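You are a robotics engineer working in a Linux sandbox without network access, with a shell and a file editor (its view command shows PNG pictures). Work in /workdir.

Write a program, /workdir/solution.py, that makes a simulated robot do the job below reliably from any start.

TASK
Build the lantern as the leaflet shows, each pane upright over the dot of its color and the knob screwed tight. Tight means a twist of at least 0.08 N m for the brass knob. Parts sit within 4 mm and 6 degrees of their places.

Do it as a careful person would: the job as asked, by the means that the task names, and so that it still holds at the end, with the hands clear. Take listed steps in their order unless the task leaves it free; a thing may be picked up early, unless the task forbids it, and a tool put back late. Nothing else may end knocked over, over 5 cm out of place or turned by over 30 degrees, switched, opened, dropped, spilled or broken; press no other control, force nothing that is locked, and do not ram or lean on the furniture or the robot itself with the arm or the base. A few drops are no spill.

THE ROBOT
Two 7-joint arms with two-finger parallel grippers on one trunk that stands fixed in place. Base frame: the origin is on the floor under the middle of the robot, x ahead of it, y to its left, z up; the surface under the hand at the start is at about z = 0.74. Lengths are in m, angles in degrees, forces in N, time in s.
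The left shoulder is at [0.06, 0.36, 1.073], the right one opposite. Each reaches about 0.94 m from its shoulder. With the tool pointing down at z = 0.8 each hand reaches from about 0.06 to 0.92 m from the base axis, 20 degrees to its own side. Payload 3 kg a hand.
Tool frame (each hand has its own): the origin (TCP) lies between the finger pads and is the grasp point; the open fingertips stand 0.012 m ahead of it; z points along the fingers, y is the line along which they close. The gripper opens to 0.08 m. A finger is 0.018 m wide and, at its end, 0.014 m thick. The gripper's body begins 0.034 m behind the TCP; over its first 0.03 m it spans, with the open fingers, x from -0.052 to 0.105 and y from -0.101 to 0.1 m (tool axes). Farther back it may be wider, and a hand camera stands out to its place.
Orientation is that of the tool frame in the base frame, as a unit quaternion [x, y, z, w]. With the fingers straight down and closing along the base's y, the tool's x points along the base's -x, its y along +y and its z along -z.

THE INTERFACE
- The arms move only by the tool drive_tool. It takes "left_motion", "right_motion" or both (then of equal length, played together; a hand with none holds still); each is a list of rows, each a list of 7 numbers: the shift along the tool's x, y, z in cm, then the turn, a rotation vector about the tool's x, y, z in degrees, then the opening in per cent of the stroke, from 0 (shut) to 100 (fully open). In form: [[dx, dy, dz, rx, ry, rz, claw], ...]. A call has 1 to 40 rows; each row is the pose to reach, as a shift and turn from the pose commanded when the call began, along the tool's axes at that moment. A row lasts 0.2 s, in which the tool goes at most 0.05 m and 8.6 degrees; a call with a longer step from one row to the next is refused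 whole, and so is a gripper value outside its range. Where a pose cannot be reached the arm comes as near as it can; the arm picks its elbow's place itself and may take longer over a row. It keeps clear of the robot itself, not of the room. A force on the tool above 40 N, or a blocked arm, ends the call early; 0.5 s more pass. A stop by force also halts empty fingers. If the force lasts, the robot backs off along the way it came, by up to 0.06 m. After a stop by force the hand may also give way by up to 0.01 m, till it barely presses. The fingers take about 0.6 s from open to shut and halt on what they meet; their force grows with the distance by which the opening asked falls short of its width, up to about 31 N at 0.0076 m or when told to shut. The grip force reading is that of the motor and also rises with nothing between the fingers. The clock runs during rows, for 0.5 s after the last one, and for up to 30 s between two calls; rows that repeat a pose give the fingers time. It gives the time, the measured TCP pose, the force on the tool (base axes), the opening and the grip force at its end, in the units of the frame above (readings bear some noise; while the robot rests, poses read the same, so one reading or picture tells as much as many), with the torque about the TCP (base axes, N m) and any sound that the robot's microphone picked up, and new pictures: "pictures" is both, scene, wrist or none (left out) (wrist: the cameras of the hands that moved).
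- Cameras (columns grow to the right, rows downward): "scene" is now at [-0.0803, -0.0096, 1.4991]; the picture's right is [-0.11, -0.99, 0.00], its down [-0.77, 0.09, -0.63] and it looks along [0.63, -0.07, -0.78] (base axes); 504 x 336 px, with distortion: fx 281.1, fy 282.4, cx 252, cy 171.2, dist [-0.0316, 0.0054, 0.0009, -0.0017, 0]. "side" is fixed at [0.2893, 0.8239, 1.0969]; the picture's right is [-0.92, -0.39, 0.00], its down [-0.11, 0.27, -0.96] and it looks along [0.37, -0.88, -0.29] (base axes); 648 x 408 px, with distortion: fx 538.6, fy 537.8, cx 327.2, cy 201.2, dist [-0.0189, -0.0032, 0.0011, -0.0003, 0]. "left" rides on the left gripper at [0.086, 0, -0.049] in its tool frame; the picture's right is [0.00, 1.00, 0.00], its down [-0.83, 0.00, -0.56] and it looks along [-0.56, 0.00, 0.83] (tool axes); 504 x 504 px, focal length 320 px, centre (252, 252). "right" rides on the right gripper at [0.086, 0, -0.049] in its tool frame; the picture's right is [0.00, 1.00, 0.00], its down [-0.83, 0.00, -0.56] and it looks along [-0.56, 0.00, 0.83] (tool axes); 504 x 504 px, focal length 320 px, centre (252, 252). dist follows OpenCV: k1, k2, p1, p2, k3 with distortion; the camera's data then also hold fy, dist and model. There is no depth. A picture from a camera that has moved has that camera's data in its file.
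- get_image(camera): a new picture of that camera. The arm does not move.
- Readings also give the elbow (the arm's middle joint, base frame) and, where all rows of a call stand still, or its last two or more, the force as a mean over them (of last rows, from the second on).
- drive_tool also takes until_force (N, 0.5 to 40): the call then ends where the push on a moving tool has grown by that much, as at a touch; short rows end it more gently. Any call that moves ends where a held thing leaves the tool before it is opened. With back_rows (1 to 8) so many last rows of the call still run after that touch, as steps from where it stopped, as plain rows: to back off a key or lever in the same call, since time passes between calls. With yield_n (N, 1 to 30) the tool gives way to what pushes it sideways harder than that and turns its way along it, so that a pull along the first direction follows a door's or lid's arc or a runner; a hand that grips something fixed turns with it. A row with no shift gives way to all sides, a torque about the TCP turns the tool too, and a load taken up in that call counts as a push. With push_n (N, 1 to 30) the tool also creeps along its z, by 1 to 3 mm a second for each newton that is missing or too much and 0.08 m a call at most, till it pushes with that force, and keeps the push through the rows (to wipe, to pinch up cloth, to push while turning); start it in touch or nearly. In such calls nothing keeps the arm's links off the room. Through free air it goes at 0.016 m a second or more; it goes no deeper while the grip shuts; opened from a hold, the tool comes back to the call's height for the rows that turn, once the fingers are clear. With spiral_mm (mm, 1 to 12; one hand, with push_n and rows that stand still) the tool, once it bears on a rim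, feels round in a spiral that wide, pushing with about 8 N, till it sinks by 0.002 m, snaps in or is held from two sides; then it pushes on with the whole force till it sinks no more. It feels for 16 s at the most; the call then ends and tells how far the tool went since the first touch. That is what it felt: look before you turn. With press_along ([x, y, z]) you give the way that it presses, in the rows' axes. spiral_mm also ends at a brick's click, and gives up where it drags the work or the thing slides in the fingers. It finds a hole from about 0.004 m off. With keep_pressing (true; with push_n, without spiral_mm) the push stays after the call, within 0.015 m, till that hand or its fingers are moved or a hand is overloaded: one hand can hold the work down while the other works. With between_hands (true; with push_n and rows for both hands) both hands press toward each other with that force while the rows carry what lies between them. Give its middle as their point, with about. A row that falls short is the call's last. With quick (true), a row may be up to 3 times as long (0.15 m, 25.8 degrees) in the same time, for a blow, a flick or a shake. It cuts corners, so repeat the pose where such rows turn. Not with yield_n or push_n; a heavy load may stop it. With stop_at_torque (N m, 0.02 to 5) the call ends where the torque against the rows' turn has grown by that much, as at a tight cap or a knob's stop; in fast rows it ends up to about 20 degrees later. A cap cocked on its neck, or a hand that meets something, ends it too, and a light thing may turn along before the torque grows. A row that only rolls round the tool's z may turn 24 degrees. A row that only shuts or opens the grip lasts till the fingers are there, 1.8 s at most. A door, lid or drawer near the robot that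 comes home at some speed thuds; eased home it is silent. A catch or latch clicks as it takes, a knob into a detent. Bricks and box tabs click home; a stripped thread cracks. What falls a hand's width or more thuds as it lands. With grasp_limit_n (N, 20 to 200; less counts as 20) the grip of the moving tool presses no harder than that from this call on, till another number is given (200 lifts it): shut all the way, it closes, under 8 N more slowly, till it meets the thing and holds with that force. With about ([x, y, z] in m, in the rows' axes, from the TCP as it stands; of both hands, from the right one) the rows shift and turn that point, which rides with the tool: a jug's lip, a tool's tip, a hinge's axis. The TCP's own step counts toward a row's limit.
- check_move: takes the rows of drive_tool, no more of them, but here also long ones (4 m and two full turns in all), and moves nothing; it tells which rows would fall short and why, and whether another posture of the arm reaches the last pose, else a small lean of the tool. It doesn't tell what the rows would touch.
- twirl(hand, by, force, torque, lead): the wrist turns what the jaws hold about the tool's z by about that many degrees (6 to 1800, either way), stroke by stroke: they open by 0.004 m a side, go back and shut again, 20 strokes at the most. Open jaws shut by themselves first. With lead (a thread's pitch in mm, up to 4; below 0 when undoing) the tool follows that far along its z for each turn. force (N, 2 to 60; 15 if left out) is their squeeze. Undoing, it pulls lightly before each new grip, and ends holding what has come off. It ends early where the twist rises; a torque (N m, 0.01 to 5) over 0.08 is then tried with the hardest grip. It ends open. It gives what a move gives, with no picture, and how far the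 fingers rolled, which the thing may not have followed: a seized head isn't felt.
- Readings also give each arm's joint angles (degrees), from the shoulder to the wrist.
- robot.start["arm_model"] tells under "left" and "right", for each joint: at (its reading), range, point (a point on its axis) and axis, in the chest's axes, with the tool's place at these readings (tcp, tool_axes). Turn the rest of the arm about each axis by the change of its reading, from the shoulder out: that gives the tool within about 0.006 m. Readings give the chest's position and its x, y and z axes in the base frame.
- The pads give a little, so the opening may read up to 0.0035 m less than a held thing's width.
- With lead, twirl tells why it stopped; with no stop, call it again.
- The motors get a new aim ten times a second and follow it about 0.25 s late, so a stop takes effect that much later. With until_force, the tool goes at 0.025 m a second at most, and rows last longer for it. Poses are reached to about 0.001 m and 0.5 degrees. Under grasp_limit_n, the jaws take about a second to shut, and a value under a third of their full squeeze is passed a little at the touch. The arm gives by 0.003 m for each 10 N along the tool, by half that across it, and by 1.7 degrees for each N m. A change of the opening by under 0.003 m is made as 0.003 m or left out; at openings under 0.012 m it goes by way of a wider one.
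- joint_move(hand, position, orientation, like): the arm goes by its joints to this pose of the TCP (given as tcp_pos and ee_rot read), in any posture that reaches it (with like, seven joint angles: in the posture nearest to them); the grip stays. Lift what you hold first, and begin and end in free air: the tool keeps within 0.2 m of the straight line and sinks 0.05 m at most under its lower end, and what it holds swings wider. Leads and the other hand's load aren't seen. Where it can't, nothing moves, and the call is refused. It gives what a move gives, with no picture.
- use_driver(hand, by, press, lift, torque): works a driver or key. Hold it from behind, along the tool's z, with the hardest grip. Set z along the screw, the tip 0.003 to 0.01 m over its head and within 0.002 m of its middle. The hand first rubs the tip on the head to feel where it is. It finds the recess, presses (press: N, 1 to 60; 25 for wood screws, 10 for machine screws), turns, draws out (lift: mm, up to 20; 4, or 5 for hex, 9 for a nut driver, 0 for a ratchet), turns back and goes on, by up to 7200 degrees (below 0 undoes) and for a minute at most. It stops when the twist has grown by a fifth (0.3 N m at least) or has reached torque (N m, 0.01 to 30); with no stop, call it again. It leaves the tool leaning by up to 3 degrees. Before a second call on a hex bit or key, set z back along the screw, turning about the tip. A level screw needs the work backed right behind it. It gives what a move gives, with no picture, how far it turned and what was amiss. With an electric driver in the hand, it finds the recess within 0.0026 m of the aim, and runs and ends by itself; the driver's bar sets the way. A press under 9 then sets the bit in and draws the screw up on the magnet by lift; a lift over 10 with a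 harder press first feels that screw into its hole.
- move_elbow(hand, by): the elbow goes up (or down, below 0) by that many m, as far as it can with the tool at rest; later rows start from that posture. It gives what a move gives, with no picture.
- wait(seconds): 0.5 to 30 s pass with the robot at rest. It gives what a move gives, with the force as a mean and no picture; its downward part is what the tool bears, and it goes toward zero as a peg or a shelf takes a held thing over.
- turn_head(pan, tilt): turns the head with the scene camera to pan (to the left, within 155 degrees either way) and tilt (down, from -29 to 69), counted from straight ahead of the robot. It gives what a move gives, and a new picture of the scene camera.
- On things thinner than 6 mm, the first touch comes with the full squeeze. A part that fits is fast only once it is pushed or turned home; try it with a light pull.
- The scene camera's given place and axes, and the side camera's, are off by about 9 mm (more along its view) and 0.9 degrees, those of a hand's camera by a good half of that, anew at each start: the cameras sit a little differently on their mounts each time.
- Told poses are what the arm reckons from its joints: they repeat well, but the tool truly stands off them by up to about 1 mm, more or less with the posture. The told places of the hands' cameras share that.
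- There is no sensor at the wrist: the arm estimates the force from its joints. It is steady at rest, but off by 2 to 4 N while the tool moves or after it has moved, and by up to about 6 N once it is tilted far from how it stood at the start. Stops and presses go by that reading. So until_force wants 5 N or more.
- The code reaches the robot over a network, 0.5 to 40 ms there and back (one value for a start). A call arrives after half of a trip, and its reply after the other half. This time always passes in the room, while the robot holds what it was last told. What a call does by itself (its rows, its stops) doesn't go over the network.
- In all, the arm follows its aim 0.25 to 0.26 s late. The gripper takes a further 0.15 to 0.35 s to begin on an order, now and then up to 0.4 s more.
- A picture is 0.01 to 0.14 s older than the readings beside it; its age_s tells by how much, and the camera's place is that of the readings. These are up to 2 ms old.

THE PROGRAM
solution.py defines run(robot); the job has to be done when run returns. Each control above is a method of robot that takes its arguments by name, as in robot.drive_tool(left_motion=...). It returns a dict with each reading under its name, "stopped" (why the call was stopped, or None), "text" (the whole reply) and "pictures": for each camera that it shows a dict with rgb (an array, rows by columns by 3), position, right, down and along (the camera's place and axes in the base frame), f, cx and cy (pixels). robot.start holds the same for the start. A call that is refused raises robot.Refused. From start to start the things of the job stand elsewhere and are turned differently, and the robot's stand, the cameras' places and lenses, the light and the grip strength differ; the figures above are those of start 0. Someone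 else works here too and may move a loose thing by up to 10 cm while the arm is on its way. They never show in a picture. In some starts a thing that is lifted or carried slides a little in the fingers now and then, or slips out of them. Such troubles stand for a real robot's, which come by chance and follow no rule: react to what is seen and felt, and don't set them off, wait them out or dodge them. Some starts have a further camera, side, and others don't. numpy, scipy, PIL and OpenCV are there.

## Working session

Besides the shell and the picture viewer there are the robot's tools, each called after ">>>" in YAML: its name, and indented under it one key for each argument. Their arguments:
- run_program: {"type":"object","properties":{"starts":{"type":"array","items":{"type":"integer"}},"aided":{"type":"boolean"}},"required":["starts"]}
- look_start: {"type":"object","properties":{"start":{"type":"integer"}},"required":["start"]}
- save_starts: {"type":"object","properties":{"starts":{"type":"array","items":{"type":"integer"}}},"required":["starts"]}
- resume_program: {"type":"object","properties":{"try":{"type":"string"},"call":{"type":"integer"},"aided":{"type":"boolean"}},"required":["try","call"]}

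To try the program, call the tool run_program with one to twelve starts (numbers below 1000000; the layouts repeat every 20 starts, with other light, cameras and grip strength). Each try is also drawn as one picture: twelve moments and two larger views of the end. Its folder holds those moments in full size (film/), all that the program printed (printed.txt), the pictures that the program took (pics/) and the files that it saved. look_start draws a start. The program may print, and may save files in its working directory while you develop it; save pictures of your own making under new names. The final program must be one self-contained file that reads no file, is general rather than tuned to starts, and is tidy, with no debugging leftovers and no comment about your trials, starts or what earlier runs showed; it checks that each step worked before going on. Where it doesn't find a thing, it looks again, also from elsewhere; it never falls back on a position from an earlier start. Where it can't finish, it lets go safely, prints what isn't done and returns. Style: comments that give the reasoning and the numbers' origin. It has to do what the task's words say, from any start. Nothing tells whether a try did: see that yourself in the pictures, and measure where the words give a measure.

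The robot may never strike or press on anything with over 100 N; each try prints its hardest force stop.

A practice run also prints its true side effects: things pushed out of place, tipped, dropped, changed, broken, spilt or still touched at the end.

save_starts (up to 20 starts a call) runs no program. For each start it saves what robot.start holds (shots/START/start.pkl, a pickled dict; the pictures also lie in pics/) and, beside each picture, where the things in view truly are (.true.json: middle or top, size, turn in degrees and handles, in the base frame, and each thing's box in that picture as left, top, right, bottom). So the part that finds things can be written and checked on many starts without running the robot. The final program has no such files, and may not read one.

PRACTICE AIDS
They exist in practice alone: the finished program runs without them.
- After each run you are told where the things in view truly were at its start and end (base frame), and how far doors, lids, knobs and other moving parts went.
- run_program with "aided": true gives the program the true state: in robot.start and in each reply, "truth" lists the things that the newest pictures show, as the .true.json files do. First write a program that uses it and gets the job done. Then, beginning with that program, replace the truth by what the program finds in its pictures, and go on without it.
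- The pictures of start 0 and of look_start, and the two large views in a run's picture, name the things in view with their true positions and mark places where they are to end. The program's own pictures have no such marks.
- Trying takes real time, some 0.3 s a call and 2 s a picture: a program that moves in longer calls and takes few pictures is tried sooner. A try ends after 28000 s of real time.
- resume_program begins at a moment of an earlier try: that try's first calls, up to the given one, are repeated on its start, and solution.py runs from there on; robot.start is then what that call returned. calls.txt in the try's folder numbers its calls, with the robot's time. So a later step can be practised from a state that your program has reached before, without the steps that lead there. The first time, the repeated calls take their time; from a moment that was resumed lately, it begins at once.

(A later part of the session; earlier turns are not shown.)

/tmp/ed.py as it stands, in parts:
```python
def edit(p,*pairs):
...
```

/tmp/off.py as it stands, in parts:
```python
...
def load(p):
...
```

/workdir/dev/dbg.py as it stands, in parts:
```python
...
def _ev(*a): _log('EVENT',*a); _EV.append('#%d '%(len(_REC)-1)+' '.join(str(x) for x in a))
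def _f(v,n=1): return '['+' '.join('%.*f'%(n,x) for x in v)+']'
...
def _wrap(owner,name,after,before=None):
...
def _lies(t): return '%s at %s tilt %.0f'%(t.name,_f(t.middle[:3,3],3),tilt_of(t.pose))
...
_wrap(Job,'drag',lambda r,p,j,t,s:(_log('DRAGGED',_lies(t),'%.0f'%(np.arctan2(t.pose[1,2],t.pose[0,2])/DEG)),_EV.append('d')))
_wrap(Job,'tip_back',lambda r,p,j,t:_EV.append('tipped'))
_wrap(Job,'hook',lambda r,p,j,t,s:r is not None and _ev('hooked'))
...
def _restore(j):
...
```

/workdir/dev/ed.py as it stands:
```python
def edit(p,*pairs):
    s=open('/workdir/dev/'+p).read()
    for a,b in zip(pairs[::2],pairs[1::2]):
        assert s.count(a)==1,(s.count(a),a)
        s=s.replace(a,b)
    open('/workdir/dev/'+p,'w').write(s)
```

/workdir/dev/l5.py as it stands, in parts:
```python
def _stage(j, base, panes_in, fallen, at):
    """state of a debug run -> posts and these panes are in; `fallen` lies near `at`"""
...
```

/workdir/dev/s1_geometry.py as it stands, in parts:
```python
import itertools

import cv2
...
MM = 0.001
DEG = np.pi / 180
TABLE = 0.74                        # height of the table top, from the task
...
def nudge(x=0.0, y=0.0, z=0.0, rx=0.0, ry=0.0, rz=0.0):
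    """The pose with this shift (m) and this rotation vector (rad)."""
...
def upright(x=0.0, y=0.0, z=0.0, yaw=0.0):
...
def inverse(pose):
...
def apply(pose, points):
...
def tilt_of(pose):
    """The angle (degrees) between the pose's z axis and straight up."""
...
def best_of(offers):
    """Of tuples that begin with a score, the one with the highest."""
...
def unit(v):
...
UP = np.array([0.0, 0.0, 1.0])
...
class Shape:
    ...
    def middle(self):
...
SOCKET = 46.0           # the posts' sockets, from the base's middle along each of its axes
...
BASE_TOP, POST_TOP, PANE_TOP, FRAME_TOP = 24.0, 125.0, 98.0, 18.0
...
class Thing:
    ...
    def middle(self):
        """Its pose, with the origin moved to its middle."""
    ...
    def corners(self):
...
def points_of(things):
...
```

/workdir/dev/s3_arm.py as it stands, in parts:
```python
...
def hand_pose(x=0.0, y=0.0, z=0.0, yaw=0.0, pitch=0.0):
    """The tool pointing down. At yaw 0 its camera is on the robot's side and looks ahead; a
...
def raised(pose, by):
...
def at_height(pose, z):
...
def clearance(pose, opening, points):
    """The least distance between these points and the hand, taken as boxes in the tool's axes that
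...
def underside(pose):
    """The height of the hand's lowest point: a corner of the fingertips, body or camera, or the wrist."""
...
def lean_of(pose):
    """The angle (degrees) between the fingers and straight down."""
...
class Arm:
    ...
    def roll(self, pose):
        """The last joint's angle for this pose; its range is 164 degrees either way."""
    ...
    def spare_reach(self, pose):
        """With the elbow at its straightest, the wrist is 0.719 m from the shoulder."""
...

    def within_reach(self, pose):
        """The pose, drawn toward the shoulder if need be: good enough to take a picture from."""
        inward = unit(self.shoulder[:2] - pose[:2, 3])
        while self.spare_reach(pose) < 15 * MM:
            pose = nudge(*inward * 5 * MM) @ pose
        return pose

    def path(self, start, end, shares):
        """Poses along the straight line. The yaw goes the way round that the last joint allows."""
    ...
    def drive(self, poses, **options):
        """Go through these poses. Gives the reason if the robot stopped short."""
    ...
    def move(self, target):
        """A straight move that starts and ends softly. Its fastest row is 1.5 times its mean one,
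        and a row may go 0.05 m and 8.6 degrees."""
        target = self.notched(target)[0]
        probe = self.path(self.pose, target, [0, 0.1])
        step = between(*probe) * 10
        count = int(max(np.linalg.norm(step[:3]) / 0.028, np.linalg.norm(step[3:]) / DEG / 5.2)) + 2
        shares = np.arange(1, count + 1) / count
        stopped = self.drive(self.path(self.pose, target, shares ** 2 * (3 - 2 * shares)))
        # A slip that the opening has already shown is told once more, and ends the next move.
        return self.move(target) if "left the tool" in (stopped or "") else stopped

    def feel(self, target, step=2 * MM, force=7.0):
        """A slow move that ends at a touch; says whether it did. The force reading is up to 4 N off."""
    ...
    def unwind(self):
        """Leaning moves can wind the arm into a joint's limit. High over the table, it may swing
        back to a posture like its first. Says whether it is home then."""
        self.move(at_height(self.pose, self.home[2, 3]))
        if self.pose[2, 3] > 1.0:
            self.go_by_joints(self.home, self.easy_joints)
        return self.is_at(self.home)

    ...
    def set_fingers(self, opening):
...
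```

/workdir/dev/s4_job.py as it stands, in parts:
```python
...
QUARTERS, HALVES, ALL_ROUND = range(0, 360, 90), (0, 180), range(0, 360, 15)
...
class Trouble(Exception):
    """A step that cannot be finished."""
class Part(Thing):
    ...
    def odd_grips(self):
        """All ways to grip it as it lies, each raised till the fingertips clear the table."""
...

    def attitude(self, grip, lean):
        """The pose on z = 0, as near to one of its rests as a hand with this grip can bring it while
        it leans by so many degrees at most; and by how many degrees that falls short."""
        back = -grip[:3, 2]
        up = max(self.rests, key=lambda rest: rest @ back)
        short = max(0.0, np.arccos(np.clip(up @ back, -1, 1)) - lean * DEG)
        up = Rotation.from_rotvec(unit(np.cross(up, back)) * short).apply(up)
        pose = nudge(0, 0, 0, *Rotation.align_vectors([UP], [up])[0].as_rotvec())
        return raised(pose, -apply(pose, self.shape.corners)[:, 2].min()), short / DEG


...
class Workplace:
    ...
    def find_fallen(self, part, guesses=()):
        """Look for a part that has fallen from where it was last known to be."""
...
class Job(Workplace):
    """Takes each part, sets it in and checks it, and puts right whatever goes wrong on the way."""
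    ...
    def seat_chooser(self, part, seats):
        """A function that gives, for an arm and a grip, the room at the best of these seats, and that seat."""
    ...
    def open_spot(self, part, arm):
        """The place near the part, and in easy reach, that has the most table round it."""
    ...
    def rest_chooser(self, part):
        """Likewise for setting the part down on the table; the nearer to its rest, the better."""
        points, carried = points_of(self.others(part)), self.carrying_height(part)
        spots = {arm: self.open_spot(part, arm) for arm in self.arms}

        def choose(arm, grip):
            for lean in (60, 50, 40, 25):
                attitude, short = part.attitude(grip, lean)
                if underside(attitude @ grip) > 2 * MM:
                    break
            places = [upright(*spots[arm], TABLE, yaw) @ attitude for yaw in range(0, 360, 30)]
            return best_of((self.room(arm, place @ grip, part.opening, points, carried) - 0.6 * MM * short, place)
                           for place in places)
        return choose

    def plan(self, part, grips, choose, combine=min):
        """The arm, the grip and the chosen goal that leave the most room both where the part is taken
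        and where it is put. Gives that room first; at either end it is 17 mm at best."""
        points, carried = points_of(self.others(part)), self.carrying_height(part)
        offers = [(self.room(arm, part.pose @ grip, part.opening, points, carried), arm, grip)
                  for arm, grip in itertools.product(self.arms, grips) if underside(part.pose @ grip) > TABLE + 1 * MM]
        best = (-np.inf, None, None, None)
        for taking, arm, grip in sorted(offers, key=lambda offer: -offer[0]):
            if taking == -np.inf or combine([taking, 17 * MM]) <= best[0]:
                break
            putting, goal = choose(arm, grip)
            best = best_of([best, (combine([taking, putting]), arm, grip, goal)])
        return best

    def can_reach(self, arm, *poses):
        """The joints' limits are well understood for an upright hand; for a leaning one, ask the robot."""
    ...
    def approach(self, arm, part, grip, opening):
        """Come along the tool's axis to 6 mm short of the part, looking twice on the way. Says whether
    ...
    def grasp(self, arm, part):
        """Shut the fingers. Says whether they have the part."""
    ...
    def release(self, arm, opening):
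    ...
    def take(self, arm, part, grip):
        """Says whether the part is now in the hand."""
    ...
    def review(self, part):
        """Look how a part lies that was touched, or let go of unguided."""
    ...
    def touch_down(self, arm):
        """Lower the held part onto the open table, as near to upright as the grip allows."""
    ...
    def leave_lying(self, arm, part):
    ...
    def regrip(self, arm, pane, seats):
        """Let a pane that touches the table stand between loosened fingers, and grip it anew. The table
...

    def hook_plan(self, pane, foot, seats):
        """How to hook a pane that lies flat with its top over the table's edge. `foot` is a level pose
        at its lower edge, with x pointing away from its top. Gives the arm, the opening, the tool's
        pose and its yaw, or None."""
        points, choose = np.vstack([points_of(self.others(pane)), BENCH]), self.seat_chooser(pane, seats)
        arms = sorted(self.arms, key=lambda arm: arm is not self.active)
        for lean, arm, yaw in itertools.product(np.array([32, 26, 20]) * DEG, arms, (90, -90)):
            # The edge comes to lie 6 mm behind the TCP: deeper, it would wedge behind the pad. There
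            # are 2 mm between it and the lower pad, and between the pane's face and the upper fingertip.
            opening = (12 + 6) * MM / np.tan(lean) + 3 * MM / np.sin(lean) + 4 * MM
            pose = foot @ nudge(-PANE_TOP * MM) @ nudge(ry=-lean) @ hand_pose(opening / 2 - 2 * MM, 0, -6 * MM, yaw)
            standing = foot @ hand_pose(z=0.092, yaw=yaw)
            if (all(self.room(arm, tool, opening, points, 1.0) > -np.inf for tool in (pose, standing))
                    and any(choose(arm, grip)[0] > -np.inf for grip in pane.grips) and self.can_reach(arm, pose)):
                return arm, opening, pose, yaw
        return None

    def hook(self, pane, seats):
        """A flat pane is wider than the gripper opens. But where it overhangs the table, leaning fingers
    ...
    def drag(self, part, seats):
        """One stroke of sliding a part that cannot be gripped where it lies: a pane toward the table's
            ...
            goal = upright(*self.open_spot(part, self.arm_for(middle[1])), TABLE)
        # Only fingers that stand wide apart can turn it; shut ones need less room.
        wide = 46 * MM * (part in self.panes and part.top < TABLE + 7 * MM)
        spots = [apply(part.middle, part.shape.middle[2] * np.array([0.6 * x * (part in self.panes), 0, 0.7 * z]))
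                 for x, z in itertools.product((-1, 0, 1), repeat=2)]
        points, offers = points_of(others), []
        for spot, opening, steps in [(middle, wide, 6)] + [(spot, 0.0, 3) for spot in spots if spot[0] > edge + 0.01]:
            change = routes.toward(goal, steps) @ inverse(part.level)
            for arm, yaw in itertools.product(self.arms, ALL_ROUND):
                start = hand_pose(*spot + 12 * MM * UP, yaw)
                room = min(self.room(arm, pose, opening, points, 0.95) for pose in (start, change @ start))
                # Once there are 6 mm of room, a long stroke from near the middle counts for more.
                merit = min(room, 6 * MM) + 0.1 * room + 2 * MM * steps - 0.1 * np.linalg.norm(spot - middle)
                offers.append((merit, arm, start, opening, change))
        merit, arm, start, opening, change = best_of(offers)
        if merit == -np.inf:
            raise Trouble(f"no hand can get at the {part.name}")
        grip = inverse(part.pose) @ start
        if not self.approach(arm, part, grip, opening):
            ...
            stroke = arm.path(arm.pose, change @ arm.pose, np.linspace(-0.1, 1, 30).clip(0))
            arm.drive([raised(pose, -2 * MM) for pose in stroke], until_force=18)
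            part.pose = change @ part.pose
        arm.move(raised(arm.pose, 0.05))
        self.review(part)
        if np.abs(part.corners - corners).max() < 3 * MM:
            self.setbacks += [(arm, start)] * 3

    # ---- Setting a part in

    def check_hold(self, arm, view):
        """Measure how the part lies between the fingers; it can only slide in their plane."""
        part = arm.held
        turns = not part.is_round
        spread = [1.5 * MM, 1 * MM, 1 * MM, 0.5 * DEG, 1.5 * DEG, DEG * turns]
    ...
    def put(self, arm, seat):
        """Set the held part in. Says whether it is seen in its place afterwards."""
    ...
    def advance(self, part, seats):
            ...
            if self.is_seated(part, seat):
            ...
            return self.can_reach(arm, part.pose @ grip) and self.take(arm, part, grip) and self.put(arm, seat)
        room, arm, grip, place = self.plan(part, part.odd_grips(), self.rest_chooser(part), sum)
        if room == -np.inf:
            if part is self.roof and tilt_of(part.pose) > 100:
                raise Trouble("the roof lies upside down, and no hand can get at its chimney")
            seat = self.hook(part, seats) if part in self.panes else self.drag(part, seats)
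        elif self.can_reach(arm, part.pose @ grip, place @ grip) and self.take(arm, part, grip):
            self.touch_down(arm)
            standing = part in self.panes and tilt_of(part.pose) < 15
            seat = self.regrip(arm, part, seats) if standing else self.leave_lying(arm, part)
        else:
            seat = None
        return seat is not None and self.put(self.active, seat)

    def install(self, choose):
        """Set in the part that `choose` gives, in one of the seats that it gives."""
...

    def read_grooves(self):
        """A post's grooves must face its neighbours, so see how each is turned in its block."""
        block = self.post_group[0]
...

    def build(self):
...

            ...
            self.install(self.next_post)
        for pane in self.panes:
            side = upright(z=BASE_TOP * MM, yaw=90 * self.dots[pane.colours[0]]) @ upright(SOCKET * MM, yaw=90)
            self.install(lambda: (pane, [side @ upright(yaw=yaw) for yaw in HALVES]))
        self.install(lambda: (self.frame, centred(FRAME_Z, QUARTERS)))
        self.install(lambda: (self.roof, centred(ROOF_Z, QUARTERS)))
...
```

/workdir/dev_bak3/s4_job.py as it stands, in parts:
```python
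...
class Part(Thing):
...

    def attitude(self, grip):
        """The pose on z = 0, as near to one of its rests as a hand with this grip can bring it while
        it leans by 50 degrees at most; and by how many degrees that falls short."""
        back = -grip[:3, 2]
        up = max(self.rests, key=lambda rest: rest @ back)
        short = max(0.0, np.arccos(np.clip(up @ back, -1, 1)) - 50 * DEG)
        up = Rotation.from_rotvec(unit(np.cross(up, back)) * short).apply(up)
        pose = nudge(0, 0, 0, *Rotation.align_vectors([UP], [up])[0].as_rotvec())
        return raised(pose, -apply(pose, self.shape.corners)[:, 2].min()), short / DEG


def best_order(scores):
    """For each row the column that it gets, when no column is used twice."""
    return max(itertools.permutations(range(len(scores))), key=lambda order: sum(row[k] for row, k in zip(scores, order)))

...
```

```bash
cd /workdir; rm -rf dev_bak5; cp -r dev dev_bak5; cat > /tmp/e.py <<'EOF'
import sys; sys.path.insert(0,'/workdir/dev')
from ed import edit
edit('s3_arm.py',
'''    def within_reach(self, pose):
        """The pose, drawn toward the shoulder if need be: good enough to take a picture from."""
        inward = unit(self.shoulder[:2] - pose[:2, 3])
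        while self.spare_reach(pose) < 15 * MM:
            pose = nudge(*inward * 5 * MM) @ pose
        return pose
''','''    def within_reach(self, pose, spare=15 * MM):
        """The pose, drawn toward the shoulder till so much reach is left."""
        inward = unit(self.shoulder[:2] - pose[:2, 3])
        for _ in range(4):
            pose = nudge(*inward * max(0.0, spare - self.spare_reach(pose))) @ pose
        return pose
''',
'''        stopped = self.drive(self.path(self.pose, target, shares ** 2 * (3 - 2 * shares)))
''','''        poses = self.path(self.pose, target, shares ** 2 * (3 - 2 * shares))
        # A leaning hand swings its wrist outward as it turns, which could take it out of reach.
        spare = min(15 * MM, self.spare_reach(self.pose), self.spare_reach(target))
        stopped = self.drive([self.within_reach(pose, spare) for pose in poses])
''',
'''        self.move(at_height(self.pose, self.home[2, 3]))
''','''        self.move(self.within_reach(at_height(self.pose, self.home[2, 3])))
''')
edit('s4_job.py',
'''    def attitude(self, grip, lean):
        """The pose on z = 0, as near to one of its rests as a hand with this grip can bring it while
        it leans by so many degrees at most; and by how many degrees that falls short."""
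        back = -grip[:3, 2]
        up = max(self.rests, key=lambda rest: rest @ back)
        short = max(0.0, np.arccos(np.clip(up @ back, -1, 1)) - lean * DEG)
        up = Rotation.from_rotvec(unit(np.cross(up, back)) * short).apply(up)
        pose = nudge(0, 0, 0, *Rotation.align_vectors([UP], [up])[0].as_rotvec())
        return raised(pose, -apply(pose, self.shape.corners)[:, 2].min()), short / DEG
''','''    def attitude(self, grip):
        """The pose on z = 0, as near to one of its rests as a hand with this grip can bring it without
        meeting the table; and by how many degrees that falls short."""
        back = -grip[:3, 2]
        rest = max(self.rests, key=lambda rest: rest @ back)
        for lean in (60, 50, 40, 25):
            short = max(0.0, np.arccos(np.clip(rest @ back, -1, 1)) - lean * DEG)
            up = Rotation.from_rotvec(unit(np.cross(rest, back)) * short).apply(rest)
            pose = nudge(0, 0, 0, *Rotation.align_vectors([UP], [up])[0].as_rotvec())
            pose = raised(pose, -apply(pose, self.shape.corners)[:, 2].min())
            if underside(pose @ grip) > 2 * MM:
                break
        return pose, short / DEG
''',
'''        spots = {arm: self.open_spot(part, arm) for arm in self.arms}

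        def choose(arm, grip):
            for lean in (60, 50, 40, 25):
                attitude, short = part.attitude(grip, lean)
                if underside(attitude @ grip) > 2 * MM:
                    break
            places = [upright(*spots[arm], TABLE, yaw) @ attitude for yaw in range(0, 360, 30)]
            return best_of((self.room(arm, place @ grip, part.opening, points, carried) - 0.6 * MM * short, place)
                           for place in places)
        return choose
''','''        spots = {arm: [upright(*self.open_spot(part, arm), TABLE, yaw) for yaw in range(0, 360, 30)] for arm in self.arms}

        def room(arm, pose):
            return self.room(arm, pose, part.opening, points, carried)

        def topples(grip):
            """A post falls over when it leans by 6 degrees."""
            return part in self.posts and part.attitude(grip)[1] > 5

        @functools.cache
        def laid_out(arm):
            """The places to lay it down just as it is, and the room that each leaves for a better grip."""
            lying = nudge(*-part.middle[:2, 3], -part.corners[:, 2].min()) @ part.pose
            better = [grip for grip in part.odd_grips() if not topples(grip)]
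            return [(spot @ lying, max((room(arm, spot @ lying @ grip) for grip in better), default=0.0))
                    for spot in spots[arm]]

        def choose(arm, grip):
            attitude, short = part.attitude(grip)
            if topples(grip):
                return best_of((min(room(arm, place @ grip), later) - 0.6 * MM * 90, place) for place, later in laid_out(arm))
            return best_of((room(arm, spot @ attitude @ grip) - 0.6 * MM * short, spot @ attitude) for spot in spots[arm])
        return choose
''',
'''        offers = [(self.room(arm, part.pose @ grip, part.opening, points, carried), arm, grip)
                  for arm, grip in itertools.product(self.arms, grips) if underside(part.pose @ grip) > TABLE + 1 * MM]
''','''        # The fingers must stay off the table, and shut on nothing but the part.
        grips = [grip for grip in grips if underside(part.pose @ grip) > TABLE + 1 * MM
                 and clearance(part.pose @ grip, part.width, points) > -2 * MM]
        offers = [(self.room(arm, part.pose @ grip, part.opening, points, carried), arm, grip)
                  for arm, grip in itertools.product(self.arms, grips)]
''',
'''    def hook_plan(self, pane, foot, seats):
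''','''    def prop_of(self, pane):
        """The pane in the block that this fallen one leans against, if any."""
        skin = KDTree(points_of([pane]))
        return next((other for other in self.pane_group[1:]
                     if other is not pane and skin.query(points_of([other]))[0].min() < 6 * MM), None)

    def unprop(self, pane, prop, seats):
        """No finger fits between a pane and the top of its prop. But pinched together and lifted a
        little, the two swing flat against each other. Between loosened fingers the prop then drops
        back into its slot, while the pane stands on the block, 13 mm higher, where it can be gripped
        alone. Gives the seat to go to, or None."""
        aside, across, foot = apply(inverse(prop.pose), pane.at)
        points, choose = points_of(set(self.scene) - {pane, prop}), self.seat_chooser(pane, seats)
        opening = 36 * MM       # takes in a pane that leans by 35 degrees, and clears the next one in the row
        room, arm, grip = best_of((min(self.room(arm, prop.pose @ grip, opening, points, 1.0), choose(arm, grip)[0]), arm, grip)
                                  for arm, grip in itertools.product(self.arms, prop.grips))
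        if room == -np.inf:
            raise Trouble(f"no hand can get at the {pane.name}")
        both = nudge(y=np.sign(across) * 1.5 * MM) @ grip
        if not self.approach(arm, prop, both, opening):
            return None
        if not arm.feel(prop.pose @ both, 4 * MM):
            pinch = 90 * MM     # over the prop's foot
            arm.set_fingers(0)
            arm.move(raised(arm.pose, np.hypot(across, pinch - foot) - pinch + (13 + 2) * MM))
            arm.set_fingers(10 * MM)
            pane.pose = prop.pose @ nudge(aside, np.sign(across) * 3 * MM, 13 * MM)
            arm.move(prop.pose @ nudge(y=np.sign(across) * 3 * MM, z=20 * MM) @ grip)       # tips 2 mm over the prop
            if self.grasp(arm, pane):
                self.touch_down(arm)
                return self.regrip(arm, pane, seats)
        self.setbacks.append((arm, prop.pose @ grip))
        self.release(arm, opening)
        return self.review(pane)

    def hook_plan(self, pane, foot, seats):
''',
'''        room, arm, grip, place = self.plan(part, part.odd_grips(), self.rest_chooser(part), sum)
        if room == -np.inf:
            if part is self.roof and tilt_of(part.pose) > 100:
                raise Trouble("the roof lies upside down, and no hand can get at its chimney")
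            seat = self.hook(part, seats) if part in self.panes else self.drag(part, seats)
        elif self.can_reach(arm, part.pose @ grip, place @ grip) and self.take(arm, part, grip):
            self.touch_down(arm)
            standing = part in self.panes and tilt_of(part.pose) < 15
            seat = self.regrip(arm, part, seats) if standing else self.leave_lying(arm, part)
        else:
            seat = None
        return seat is not None and self.put(self.active, seat)
''','''        seat = self.put_right(part, seats)
        return seat is not None and self.put(self.active, seat)
''',
'''    # ---- Setting a part in
''','''    def put_right(self, part, seats):
        """One step with a part that no hand can take straight to its seat. Where it ends up well
        gripped, this gives the seat to go to."""
        room, arm, grip, place = self.plan(part, part.odd_grips(), self.rest_chooser(part), sum)
        if room > -np.inf:
            if not (self.can_reach(arm, part.pose @ grip, place @ grip) and self.take(arm, part, grip)):
                return None
            self.touch_down(arm)
            standing = part in self.panes and tilt_of(part.pose) < 15
            return self.regrip(arm, part, seats) if standing else self.leave_lying(arm, part)
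        if part is self.roof and tilt_of(part.pose) > 100:
            raise Trouble("the roof lies upside down, and no hand can get at its chimney")
        if part not in self.panes:
            return self.drag(part, seats)
        prop = self.prop_of(part)
        return self.unprop(part, prop, seats) if prop and tilt_of(part.pose) < 38 else self.hook(part, seats)

    # ---- Setting a part in
''',
'''    def read_grooves(self):
''','''    def next_pane(self):
        """A fallen pane comes first too, unless it leans low against one that can be taken away."""
        def seats_of(pane):
            side = upright(z=BASE_TOP * MM, yaw=90 * self.dots[pane.colours[0]]) @ upright(SOCKET * MM, yaw=90)
            return [side @ upright(yaw=yaw) for yaw in HALVES]

        pane = max((pane for pane in self.panes if pane not in self.lantern), key=lambda pane: pane.fallen)
        prop = self.prop_of(pane)
        if prop and self.plan(prop, prop.grips, self.seat_chooser(prop, seats_of(prop)))[0] > -np.inf:
            pane = prop
        return pane, seats_of(pane)

    def read_grooves(self):
''',
'''        for pane in self.panes:
            side = upright(z=BASE_TOP * MM, yaw=90 * self.dots[pane.colours[0]]) @ upright(SOCKET * MM, yaw=90)
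            self.install(lambda: (pane, [side @ upright(yaw=yaw) for yaw in HALVES]))
''','''        for _ in self.panes:
            self.install(self.next_pane)
''',
'''            for arm, yaw in itertools.product(self.arms, ALL_ROUND):
                start = hand_pose(*spot + 12 * MM * UP, yaw)
''','''            for arm, yaw, pitch in itertools.product(self.arms, ALL_ROUND, (0, 18)):     # leaning reaches farther
                start = hand_pose(*spot + 0.15 * MM * pitch * UP, yaw, pitch) @ nudge(z=-12 * MM)
''')
edit('s1_geometry.py','import itertools\n','import functools\nimport itertools\n')
edit('dbg.py',"_wrap(Job,'tip_back',lambda r,p,j,t:_EV.append('tipped'))","_wrap(Job,'unprop',lambda r,p,j,t,o,s:_ev('unprop',r is not None))")
EOF
python /tmp/e.py; python - <<'EOF'
exec(open('/tmp/off.py').read())
import time
for tag in ('f104','f125','f200'):
    j=load(f'runs/060_start119/state_{tag}.pkl'); p=[p for p in j.posts if p.fallen][0]
    for it in range(2):
        t=time.time(); r,a,g,pl=j.plan(p,p.odd_grips(),j.rest_chooser(p),sum)
        print(tag,_lies(p),'%.1f'%(r*1000),a.name,'pick lean %.0f'%lean_of(p.pose@g),'put lean %.0f roll %.0f tilt %.0f'%(lean_of(pl@g),a.roll(pl@g),tilt_of(pl)),_f(pl[:3,3],3),'%.1fs'%(time.time()-t))
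        j.setbacks+=[(j.right,p.pose@g) for g in p.odd_grips()]*3
        if 80<tilt_of(pl)<100: p.pose=pl
EOF
cat dev/l5.py > /tmp/l6.py; cat >> /tmp/l6.py <<'EOF'
def _LAB(robot):
    j=Job(robot); _restore(j); p=_stage(j,(0.54,-0.12,140),('yellow','blue'),'red',(0.69,-0.366,0.85))
    j.find_fallen(p); j.install(j.next_pane); j.install(j.next_pane)
EOF
sed -n '/^374 /,/^382 /p' runs/059_start111/calls.txt | tr '\n' ';'; dev/lab.sh /tmp/l6.py runs/060_start111/state_f107.pkl
```

```text
f104 post at [0.486 0.233 0.749] tilt 90 -5.2 right pick lean 30 put lean 60 roll -53 tilt 180 [0.450 -0.060 0.865] 2.1s
f104 post at [0.486 0.233 0.749] tilt 90 -28.4 left pick lean 0 put lean 0 roll -92 tilt 90 [0.524 0.293 0.749] 1.3s
f125 post at [0.510 0.202 0.749] tilt 90 8.9 right pick lean 30 put lean 60 roll -53 tilt 0 [0.450 -0.060 0.740] 2.2s
f125 post at [0.510 0.202 0.749] tilt 90 -28.5 left pick lean 0 put lean 0 roll 96 tilt 90 [0.523 0.293 0.749] 1.3s
f200 post at [0.491 0.223 0.750] tilt 90 -4.9 right pick lean 30 put lean 60 roll -53 tilt 0 [0.450 -0.060 0.740] 2.2s
f200 post at [0.491 0.223 0.750] tilt 90 -28.5 left pick lean 0 put lean 0 roll 90 tilt 90 [0.525 0.290 0.749] 1.4s
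374 512.8 s get_image;375 513.9 s drive_tool;376 515.6 s drive_tool;377 517.1 s drive_tool;378 518.9 s drive_tool;379 520.1 s drive_tool;380 524.2 s drive_tool;381 525.2 s wait;382 525.2 s get_image;call 499
```

```bash
cd /workdir; ls dev; wc -l dev/s*.py; cat dev/build.sh dev/lab.sh; cat /tmp/l6.py; ls runs | tail -20
```

```text
build.sh
dbg.py
e1.py
e2.py
e3.py
e4.py
e5.py
e6.py
ed.py
exlib.py
fall.py
film.py
ik.py
l1.py
l2.py
l3.py
l4.py
l5.py
lab.sh
lablib.py
meas.py
mont.py
raw.py
refine.py
s0_head.py
s1_geometry.py
s2_vision.py
s3_arm.py
s4_job.py
see.py
showrec.py
tools.py
     9 dev/s0_head.py
   322 dev/s1_geometry.py
   498 dev/s2_vision.py
   282 dev/s3_arm.py
   923 dev/s4_job.py
    39 dev/see.py
    15 dev/showrec.py
  2088 total
#!/bin/bash
# build.sh [final | python settings for the debug hooks]
cd /workdir; cat dev/s[0-9]_*.py > solution.py
[ "$1" = final ] || { cat dev/dbg.py >> solution.py; echo "$1" >> solution.py; }
python -c "import ast;ast.parse(open('/workdir/solution.py').read())" && wc -l solution.py
#!/bin/bash
# lab.sh labfile [state.pkl]: program + debug hooks + a lab routine, with a saved state embedded
cd /workdir; cat dev/s[0-9]_*.py dev/dbg.py > solution.py
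[ -n "$2" ] && python -c "
import base64,pickle,sys;b=open('$2','rb').read();print('_STATE=_pk.loads(__import__(\"base64\").b64decode(%r))'%base64.b64encode(b));print('call',pickle.loads(b)['n'],file=sys.stderr)" >> solution.py
cat $1 >> solution.py
python -c "import ast;ast.parse(open('/workdir/solution.py').read())"
def _stage(j, base, panes_in, fallen, at):
    """state of a debug run -> posts and these panes are in; `fallen` lies near `at`"""
    j.base.pose=upright(base[0],base[1],TABLE,yaw_of(j.base.pose)+wrap(base[2]-yaw_of(j.base.pose),90))
    for g in j.groups: g[:]=[t for t in g if t not in (*j.posts,*j.panes,j.cup,j.light,j.frame)]
    j.groups[3][:]=[j.frame]; j.frame.fallen=False
    j.count_in(j.cup,upright(z=CUP_Z*MM)); j.count_in(j.light,upright(z=LIGHT_Z*MM))
    for p,yaw in zip(j.posts,QUARTERS): j.count_in(p,upright(z=POST_Z*MM,yaw=yaw)@nudge(-SOCKET*MM,-SOCKET*MM))
    for p,y in zip(j.panes,(-60,-20,20,60)):
        if p.colours[0] in panes_in: j.count_in(p,upright(z=BASE_TOP*MM,yaw=90*j.dots[p.colours[0]])@upright(SOCKET*MM,yaw=90))
        else: p.pose=j.pane_group[0].pose@upright(0,y*MM,5*MM); p.seat=None; p.fallen=False; j.pane_group.append(p)
    p=[p for p in j.panes if p.colours[0]==fallen][0]; p.pose=nudge(*np.array(at)-p.middle[:3,3])@p.pose
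    j.active=j.right
    for a in j.arms: a.held=None; a.claw=a.width/.08*100
    return p
def _pane_seats(j,pane):
    side=upright(z=BASE_TOP*MM,yaw=90*j.dots[pane.colours[0]])@upright(SOCKET*MM,yaw=90)
    return [side@upright(yaw=yaw) for yaw in HALVES]
def _LAB(robot):
    j=Job(robot); _restore(j); p=_stage(j,(0.54,-0.12,140),('yellow','blue'),'red',(0.69,-0.366,0.85))
    j.find_fallen(p); j.install(j.next_pane); j.install(j.next_pane)
058_start103
058_start104
058_start105
058_start106
058_start107
058_start108
058_start109
059_start110
059_start111
059_start112
059_start113
059_start114
059_start115
059_start116
059_start117
059_start118
059_start119
060_start111
060_start119
061_start119
```

```bash
cd /workdir; cat dev/s0_head.py dev/s3_arm.py
```

```text
"""Builds the lantern in the leaflet's order: cup, tea light, four posts, four panes, top frame, roof, knob.

The parts fit with about half a millimetre of play, and the cameras' told places are off by several.
So all things are found by fitting edge models of them to the pictures of the hand cameras, which are
first calibrated on the lantern's base. A held part is lined up over its seat from pictures that show
both, felt down into it, and looked at again after the fingers have let go. A thing that was moved
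or that fell is searched for, and a fallen part is put right and taken up anew.
"""



# ----------------------------------------------------------------------------------------------
# Moving
# ----------------------------------------------------------------------------------------------

# About where a hand's camera is, in the tool's axes (from the task): good for aiming it.
CAMERA = nudge(0.086, 0, -0.049) @ nudge(ry=-34 * DEG) @ nudge(rz=90 * DEG)

# By the arm's model the wrist joint lies this far behind the TCP and aside of the tool's axis.
WRIST_BACK, WRIST_ASIDE, WRIST_RADIUS = 0.207, 0.088, 0.06

# The arm takes up its aim in whole millimetres and half degrees, along and about the base's axes.
NOTCH = np.repeat([1 * MM, 0.5 * DEG], 3)


def hand_pose(x=0.0, y=0.0, z=0.0, yaw=0.0, pitch=0.0):
    """The tool pointing down. At yaw 0 its camera is on the robot's side and looks ahead; a
    positive pitch tips the fingers away from the camera's side."""
    return upright(x, y, z, yaw) @ nudge(ry=(180 - pitch) * DEG)


def raised(pose, by):
    return nudge(z=by) @ pose


def at_height(pose, z):
    return raised(pose, z - pose[2, 3])


def clearance(pose, opening, points):
    """The least distance between these points and the hand, taken as boxes in the tool's axes that
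    reach up without end, so that it holds for the way down too."""
    gap = opening / 2 / MM
    boxes = np.array([  # x from, x to, y from, y to, z of the underside; from the task's figures
        [-9, 9, gap, gap + 14, 12], [-9, 9, -gap - 14, -gap, 12],           # fingertips
        [-12, 12, gap, gap + 27, -10], [-12, 12, -gap - 27, -gap, -10],     # fingers
        [-34, 34, -104, 104, -34], [-52, 52, -104, 104, -60],               # body
        [0, 110, -25, 25, -34], [-90, 110, -104, 104, -135]]) * MM          # camera, wrist
    x, y, z = apply(inverse(pose), points).T[:, :, None]
    outside = np.stack([np.maximum(boxes[:, 0] - x, x - boxes[:, 1]),
                        np.maximum(boxes[:, 2] - y, y - boxes[:, 3]), z - boxes[:, 4]])
    least = (np.linalg.norm(outside.clip(0), axis=0) + outside.max(0).clip(max=0)).min()
    if lean_of(pose) > 28:      # then the wrist comes down among the things
        least = min(least, np.hypot(np.hypot(x, y) - WRIST_ASIDE, z + WRIST_BACK).min() - WRIST_RADIUS)
    return least


def underside(pose):
    """The height of the hand's lowest point: a corner of the fingertips, body or camera, or the wrist."""
    half = (9, 30, 12), (-9, 30, 12), (34, 104, -34), (-34, 104, -34), (-52, 40, -60), (-90, 40, -135), (110, 25, -34)
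    corners = [[x, y * side, z] for side in (1, -1) for x, y, z in half]
    wrist = apply(pose, [0, 0, -WRIST_BACK])[2] - WRIST_ASIDE * np.sin(lean_of(pose) * DEG) - WRIST_RADIUS
    return min(wrist, apply(pose, np.array(corners) * MM)[:, 2].min())


def lean_of(pose):
    """The angle (degrees) between the fingers and straight down."""
    return 180 - tilt_of(pose)


def closing_yaw(pose):
    """The hand's yaw, told by the line along which its fingers close."""
    return np.arctan2(-pose[0, 1], pose[1, 1]) / DEG


class Routes:
    """The ways in which a part can be slid over the table from where it lies, in steps of 8 mm or
    10 degrees. A step costs far more where the part would scrape along another thing, and somewhat
    more near tall things, where the hand has little room."""

    def __init__(self, part, others, edge):
        self.origin = part.level
        body = apply(inverse(self.origin), points_of([part]))
        taken = cv2.dilate(footprints(others), np.ones((5, 5)))
        tall = footprints([thing for thing in others if thing.top > TABLE + 0.04])
        tall = cv2.GaussianBlur(tall, (0, 0), 0.05 / CELL)
        toll = np.array([1 + 500 * mean_under(taken, body, yaw).clip(0) + 40 * tall for yaw in range(0, 360, 10)])
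        toll[:, PLAN[..., 0] < edge + 14 * MM] = 1e4
        toll, self.cost = toll[:, ::2, ::2], np.full(toll[:, ::2, ::2].shape, np.inf, np.float32)
        self.cost[self.cell(self.origin)] = 0
        for _ in range(140):
            for axis, way in itertools.product(range(3), (1, -1)):
                np.minimum(self.cost, np.roll(self.cost, way, axis) + toll, out=self.cost)

    def cell(self, level):
        return (round(yaw_of(level) / 10) % 36, *np.round((level[:2, 3] - PLAN[0, 0]) / (2 * CELL)).astype(int))

    def toward(self, goal, steps):
        """The part's level pose after so many steps of the cheapest way to this one."""
        cells = [self.cell(goal)]
        while self.cost[cells[-1]] > 0:
            around = (cells[-1] + np.vstack([np.eye(3), -np.eye(3)]).astype(int)) % self.cost.shape
            cells.append(tuple(around[np.argmin(self.cost[tuple(around.T)])]))
        if len(cells) <= steps + 1:
            return goal
        turn, i, j = cells[-1 - steps]
        return upright(*PLAN[2 * i, 2 * j], TABLE, 10 * turn)


class Slipped(Exception):
    """The held part has left the fingers."""


class Arm:
    """One arm with its hand and camera. It keeps track of what it holds, and notices when that is gone."""

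    def __init__(self, robot, name):
        self.robot, self.name = robot, name
        self.side = 1 if name == "left" else -1
        self.shoulder = np.array([0.06, 0.36 * self.side, 1.073])
        self.camera = Camera()
        self.claw = 100.0           # the opening last asked for, in per cent
        self.held = None            # the part between the fingers ...
        self.hold = None            # ... its pose in the tool's axes ...
        self.least_width = 0.0      # ... and the opening under which it must be gone
        self.offset = np.zeros(3)   # what is to be added to the tool's reading
        self.pairs = []             # the tool's reading and the camera's told place, at each look
        self.note(robot.start)
        self.easy_joints = self.joints
        self.home = hand_pose(0.42, 0.42 * self.side, 1.12)     # out of the other arm's way

    def note(self, reply):
        """Take in a reply's readings."""
        self.reading = nudge(*reply[self.name + "_tcp_pos"])
        self.reading[:3, :3] = Rotation.from_quat(reply[self.name + "_ee_rot"]).as_matrix()
        self.pose = nudge(*self.offset) @ self.reading
        self.width, self.joints = reply[self.name + "_grip_width"], reply[self.name + "_joint angles"]
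        if self.held:
            self.held.pose = self.pose @ self.hold
            if "left the tool" in (reply["stopped"] or "") or self.width < self.least_width:
                raise Slipped
        return reply

    def learn_offset(self, picture):
        """The tool's reading is shifted against the told places of its camera, by which all things
        are found. As the hand turns, that shift stays (1 mm or so) while the camera's place on the
        hand (3 mm or so off the task's figure) turns along: least squares tell them apart."""
        self.pairs.append((self.reading, picture["position"]))
        rows = [np.c_[np.eye(3), tool[:3, :3]] for tool, _ in self.pairs] + [np.diag(0.15 / np.repeat([1.0, 3.0], 3))]
        misses = [place - (tool @ CAMERA)[:3, 3] for tool, place in self.pairs] + [np.zeros(6)]
        self.offset = np.linalg.lstsq(np.vstack(rows), np.concatenate(misses), rcond=None)[0][:3]

    def middle_yaw(self, pose):
        """The yaw at which the last joint is in the middle of its range, with the tool there."""
        x, y = pose[:2, 3] - self.shoulder[:2]
        return np.arctan2(y, x) / DEG - 45 * self.side

    def roll(self, pose):
        """The last joint's angle for this pose; its range is 164 degrees either way."""
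        return wrap(closing_yaw(pose) - self.middle_yaw(pose))

    def spare_reach(self, pose):
        """With the elbow at its straightest, the wrist is 0.719 m from the shoulder."""
        out = apply(pose, [0, 0, -WRIST_BACK]) - self.shoulder
        along = out @ pose[:3, 2]
        return 0.719 - np.hypot(along, np.sqrt(out @ out - along ** 2) - WRIST_ASIDE)

    def spare_side(self, pose):
        """Reaching across, the line from shoulder to wrist must stay 0.19 m off the trunk's axis."""
        start, out = self.shoulder[:2], (apply(pose, [0, 0, -WRIST_BACK]) - self.shoulder)[:2]
        return np.linalg.norm(start + out * np.clip(-start @ out / (out @ out), 0, 1)) - 0.19

    def within_reach(self, pose, spare=15 * MM):
        """The pose, drawn toward the shoulder till so much reach is left."""
        inward = unit(self.shoulder[:2] - pose[:2, 3])
        for _ in range(4):
            pose = nudge(*inward * max(0.0, spare - self.spare_reach(pose))) @ pose
        return pose

    def path(self, start, end, shares):
        """Poses along the straight line. The yaw goes the way round that the last joint allows."""
        yaws = [self.middle_yaw(pose) + self.roll(pose) for pose in (start, end)]
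        first, last = (upright(yaw=-yaw) @ nudge(*-pose[:3, 3]) @ pose for yaw, pose in zip(yaws, (start, end)))
        return [upright(*(start[:3, 3] * (1 - s) + end[:3, 3] * s), yaws[0] * (1 - s) + yaws[1] * s)
                @ first @ nudge(*between(first, last) * s) for s in shares]

    def crossing(self, target, z):
        """The corners of the way from here to the target that goes across at the height z or over it.
        A hand that leans far is set upright for that, since it would wind the arm up as it turns."""
        start, end = (at_height(pose, max(pose[2, 3], z)) for pose in (self.pose, target))
        plumb = [hand_pose(*pose[:3, 3], closing_yaw(pose)) if lean_of(pose) > 28 else pose for pose in (start, end)]
        return [start, *plumb, end, target]

    def rows(self, origin, poses):
        units = np.repeat([100, 1 / DEG], 3)        # cm and degrees
        return {self.name + "_motion": [[*(between(origin, pose) * units).tolist(), self.claw] for pose in poses]}

    def along(self, corners, count):
        """So many poses on each leg of the way from here through these corners."""
        shares = np.arange(1, count + 1) / count
        return [pose for a, b in zip([self.pose, *corners], corners) for pose in self.path(a, b, shares)]

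    def can_pass(self, corners):
        """Whether the robot reckons that the arm gets from here through these poses."""
        rows = self.rows(self.pose, self.along(corners, 4))
        try:
            return "would fall short" not in self.robot.check_move(**rows)["text"]
        except self.robot.Refused:
            return False

    def drive(self, poses, **options):
        """Go through these poses. Gives the reason if the robot stopped short."""
        for k in range(0, len(poses), 20):      # 20 rows turn by under 180 degrees
            rows = self.rows(poses[k - 1] if k else self.pose, poses[k:k + 20])
            stopped = self.note(self.robot.drive_tool(**rows, **options))["stopped"]
            if stopped:
                return stopped
        return None

    def notched(self, target, extra=((0,) * 6,)):
        """Poses near the target, one for each extra step, that lie whole notches from this one.
        The arm makes such a step truly; any other it rounds in a way that cannot be foreseen."""
        here, turned = nudge(*self.pose[:3, 3]), nudge(*-self.pose[:3, 3]) @ self.pose
        step = np.round(between(here, target @ inverse(turned)) / NOTCH) * NOTCH
        return [here @ nudge(*(step + more)) @ turned for more in extra]

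    def move(self, target):
        """A straight move that starts and ends softly. Its fastest row is 1.5 times its mean one,
        and a row may go 0.05 m and 8.6 degrees."""
        target = self.notched(target)[0]
        probe = self.path(self.pose, target, [0, 0.1])
        step = between(*probe) * 10
        count = int(max(np.linalg.norm(step[:3]) / 0.028, np.linalg.norm(step[3:]) / DEG / 5.2)) + 2
        shares = np.arange(1, count + 1) / count
        poses = self.path(self.pose, target, shares ** 2 * (3 - 2 * shares))
        # A leaning hand swings its wrist outward as it turns, which could take it out of reach.
        spare = min(15 * MM, self.spare_reach(self.pose), self.spare_reach(target))
        stopped = self.drive([self.within_reach(pose, spare) for pose in poses])
        # A slip that the opening has already shown is told once more, and ends the next move.
        return self.move(target) if "left the tool" in (stopped or "") else stopped

    def feel(self, target, step=2 * MM, force=7.0):
        """A slow move that ends at a touch; says whether it did. The force reading is up to 4 N off."""
        target = self.notched(target)[0]
        count = int(np.linalg.norm(target[:3, 3] - self.pose[:3, 3]) / step) + 1
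        return bool(self.drive(self.path(self.pose, target, np.arange(1, count + 1) / count), until_force=force))

    def go_by_joints(self, pose, like):
        try:
            self.note(self.robot.joint_move(hand=self.name, position=(pose[:3, 3] - self.offset).tolist(), like=like,
                                            orientation=Rotation.from_matrix(pose[:3, :3]).as_quat().tolist()))
        except self.robot.Refused:
            pass        # nothing has moved, and the caller goes by the arm's pose

    def aim_here(self):
        """Up to half a notch of the last order may still be open, and be made good as a whole one
        at any time. An order for the very pose that the tool has clears it."""
        self.go_by_joints(self.pose, self.joints)

    def unwind(self):
        """Leaning moves can wind the arm into a joint's limit. High over the table, it may swing
        back to a posture like its first. Says whether it is home then."""
        self.move(self.within_reach(at_height(self.pose, self.home[2, 3])))
        if self.pose[2, 3] > 1.0:
            self.go_by_joints(self.home, self.easy_joints)
        return self.is_at(self.home)

    def is_at(self, pose, notches=4):
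        return (np.abs(between(pose, self.pose)) < notches * NOTCH).all()

    def set_fingers(self, opening):
        self.claw = float(np.clip(opening / 0.08 * 100, 0, 100))
        self.drive([self.pose] * 3)

    def twirl(self, **options):
        """Turn what is held, stroke by stroke. That ends with the fingers open."""
        self.held = None
        reply = self.note(self.robot.twirl(hand=self.name, **options))
        self.claw = min(100.0, self.width / 0.08 * 100)
        return reply

    def look(self):
        """A picture, once the arm has settled."""
        settled = self.note(self.robot.wait(seconds=0.5))
        picture = self.robot.get_image(camera=self.name)["pictures"][self.name]
        self.learn_offset(picture)
        self.note(settled)
        view = View(picture, self.camera, self.pose, self.width)
        if self.camera.grey is None:
            view.learn_grey()
        return view
```

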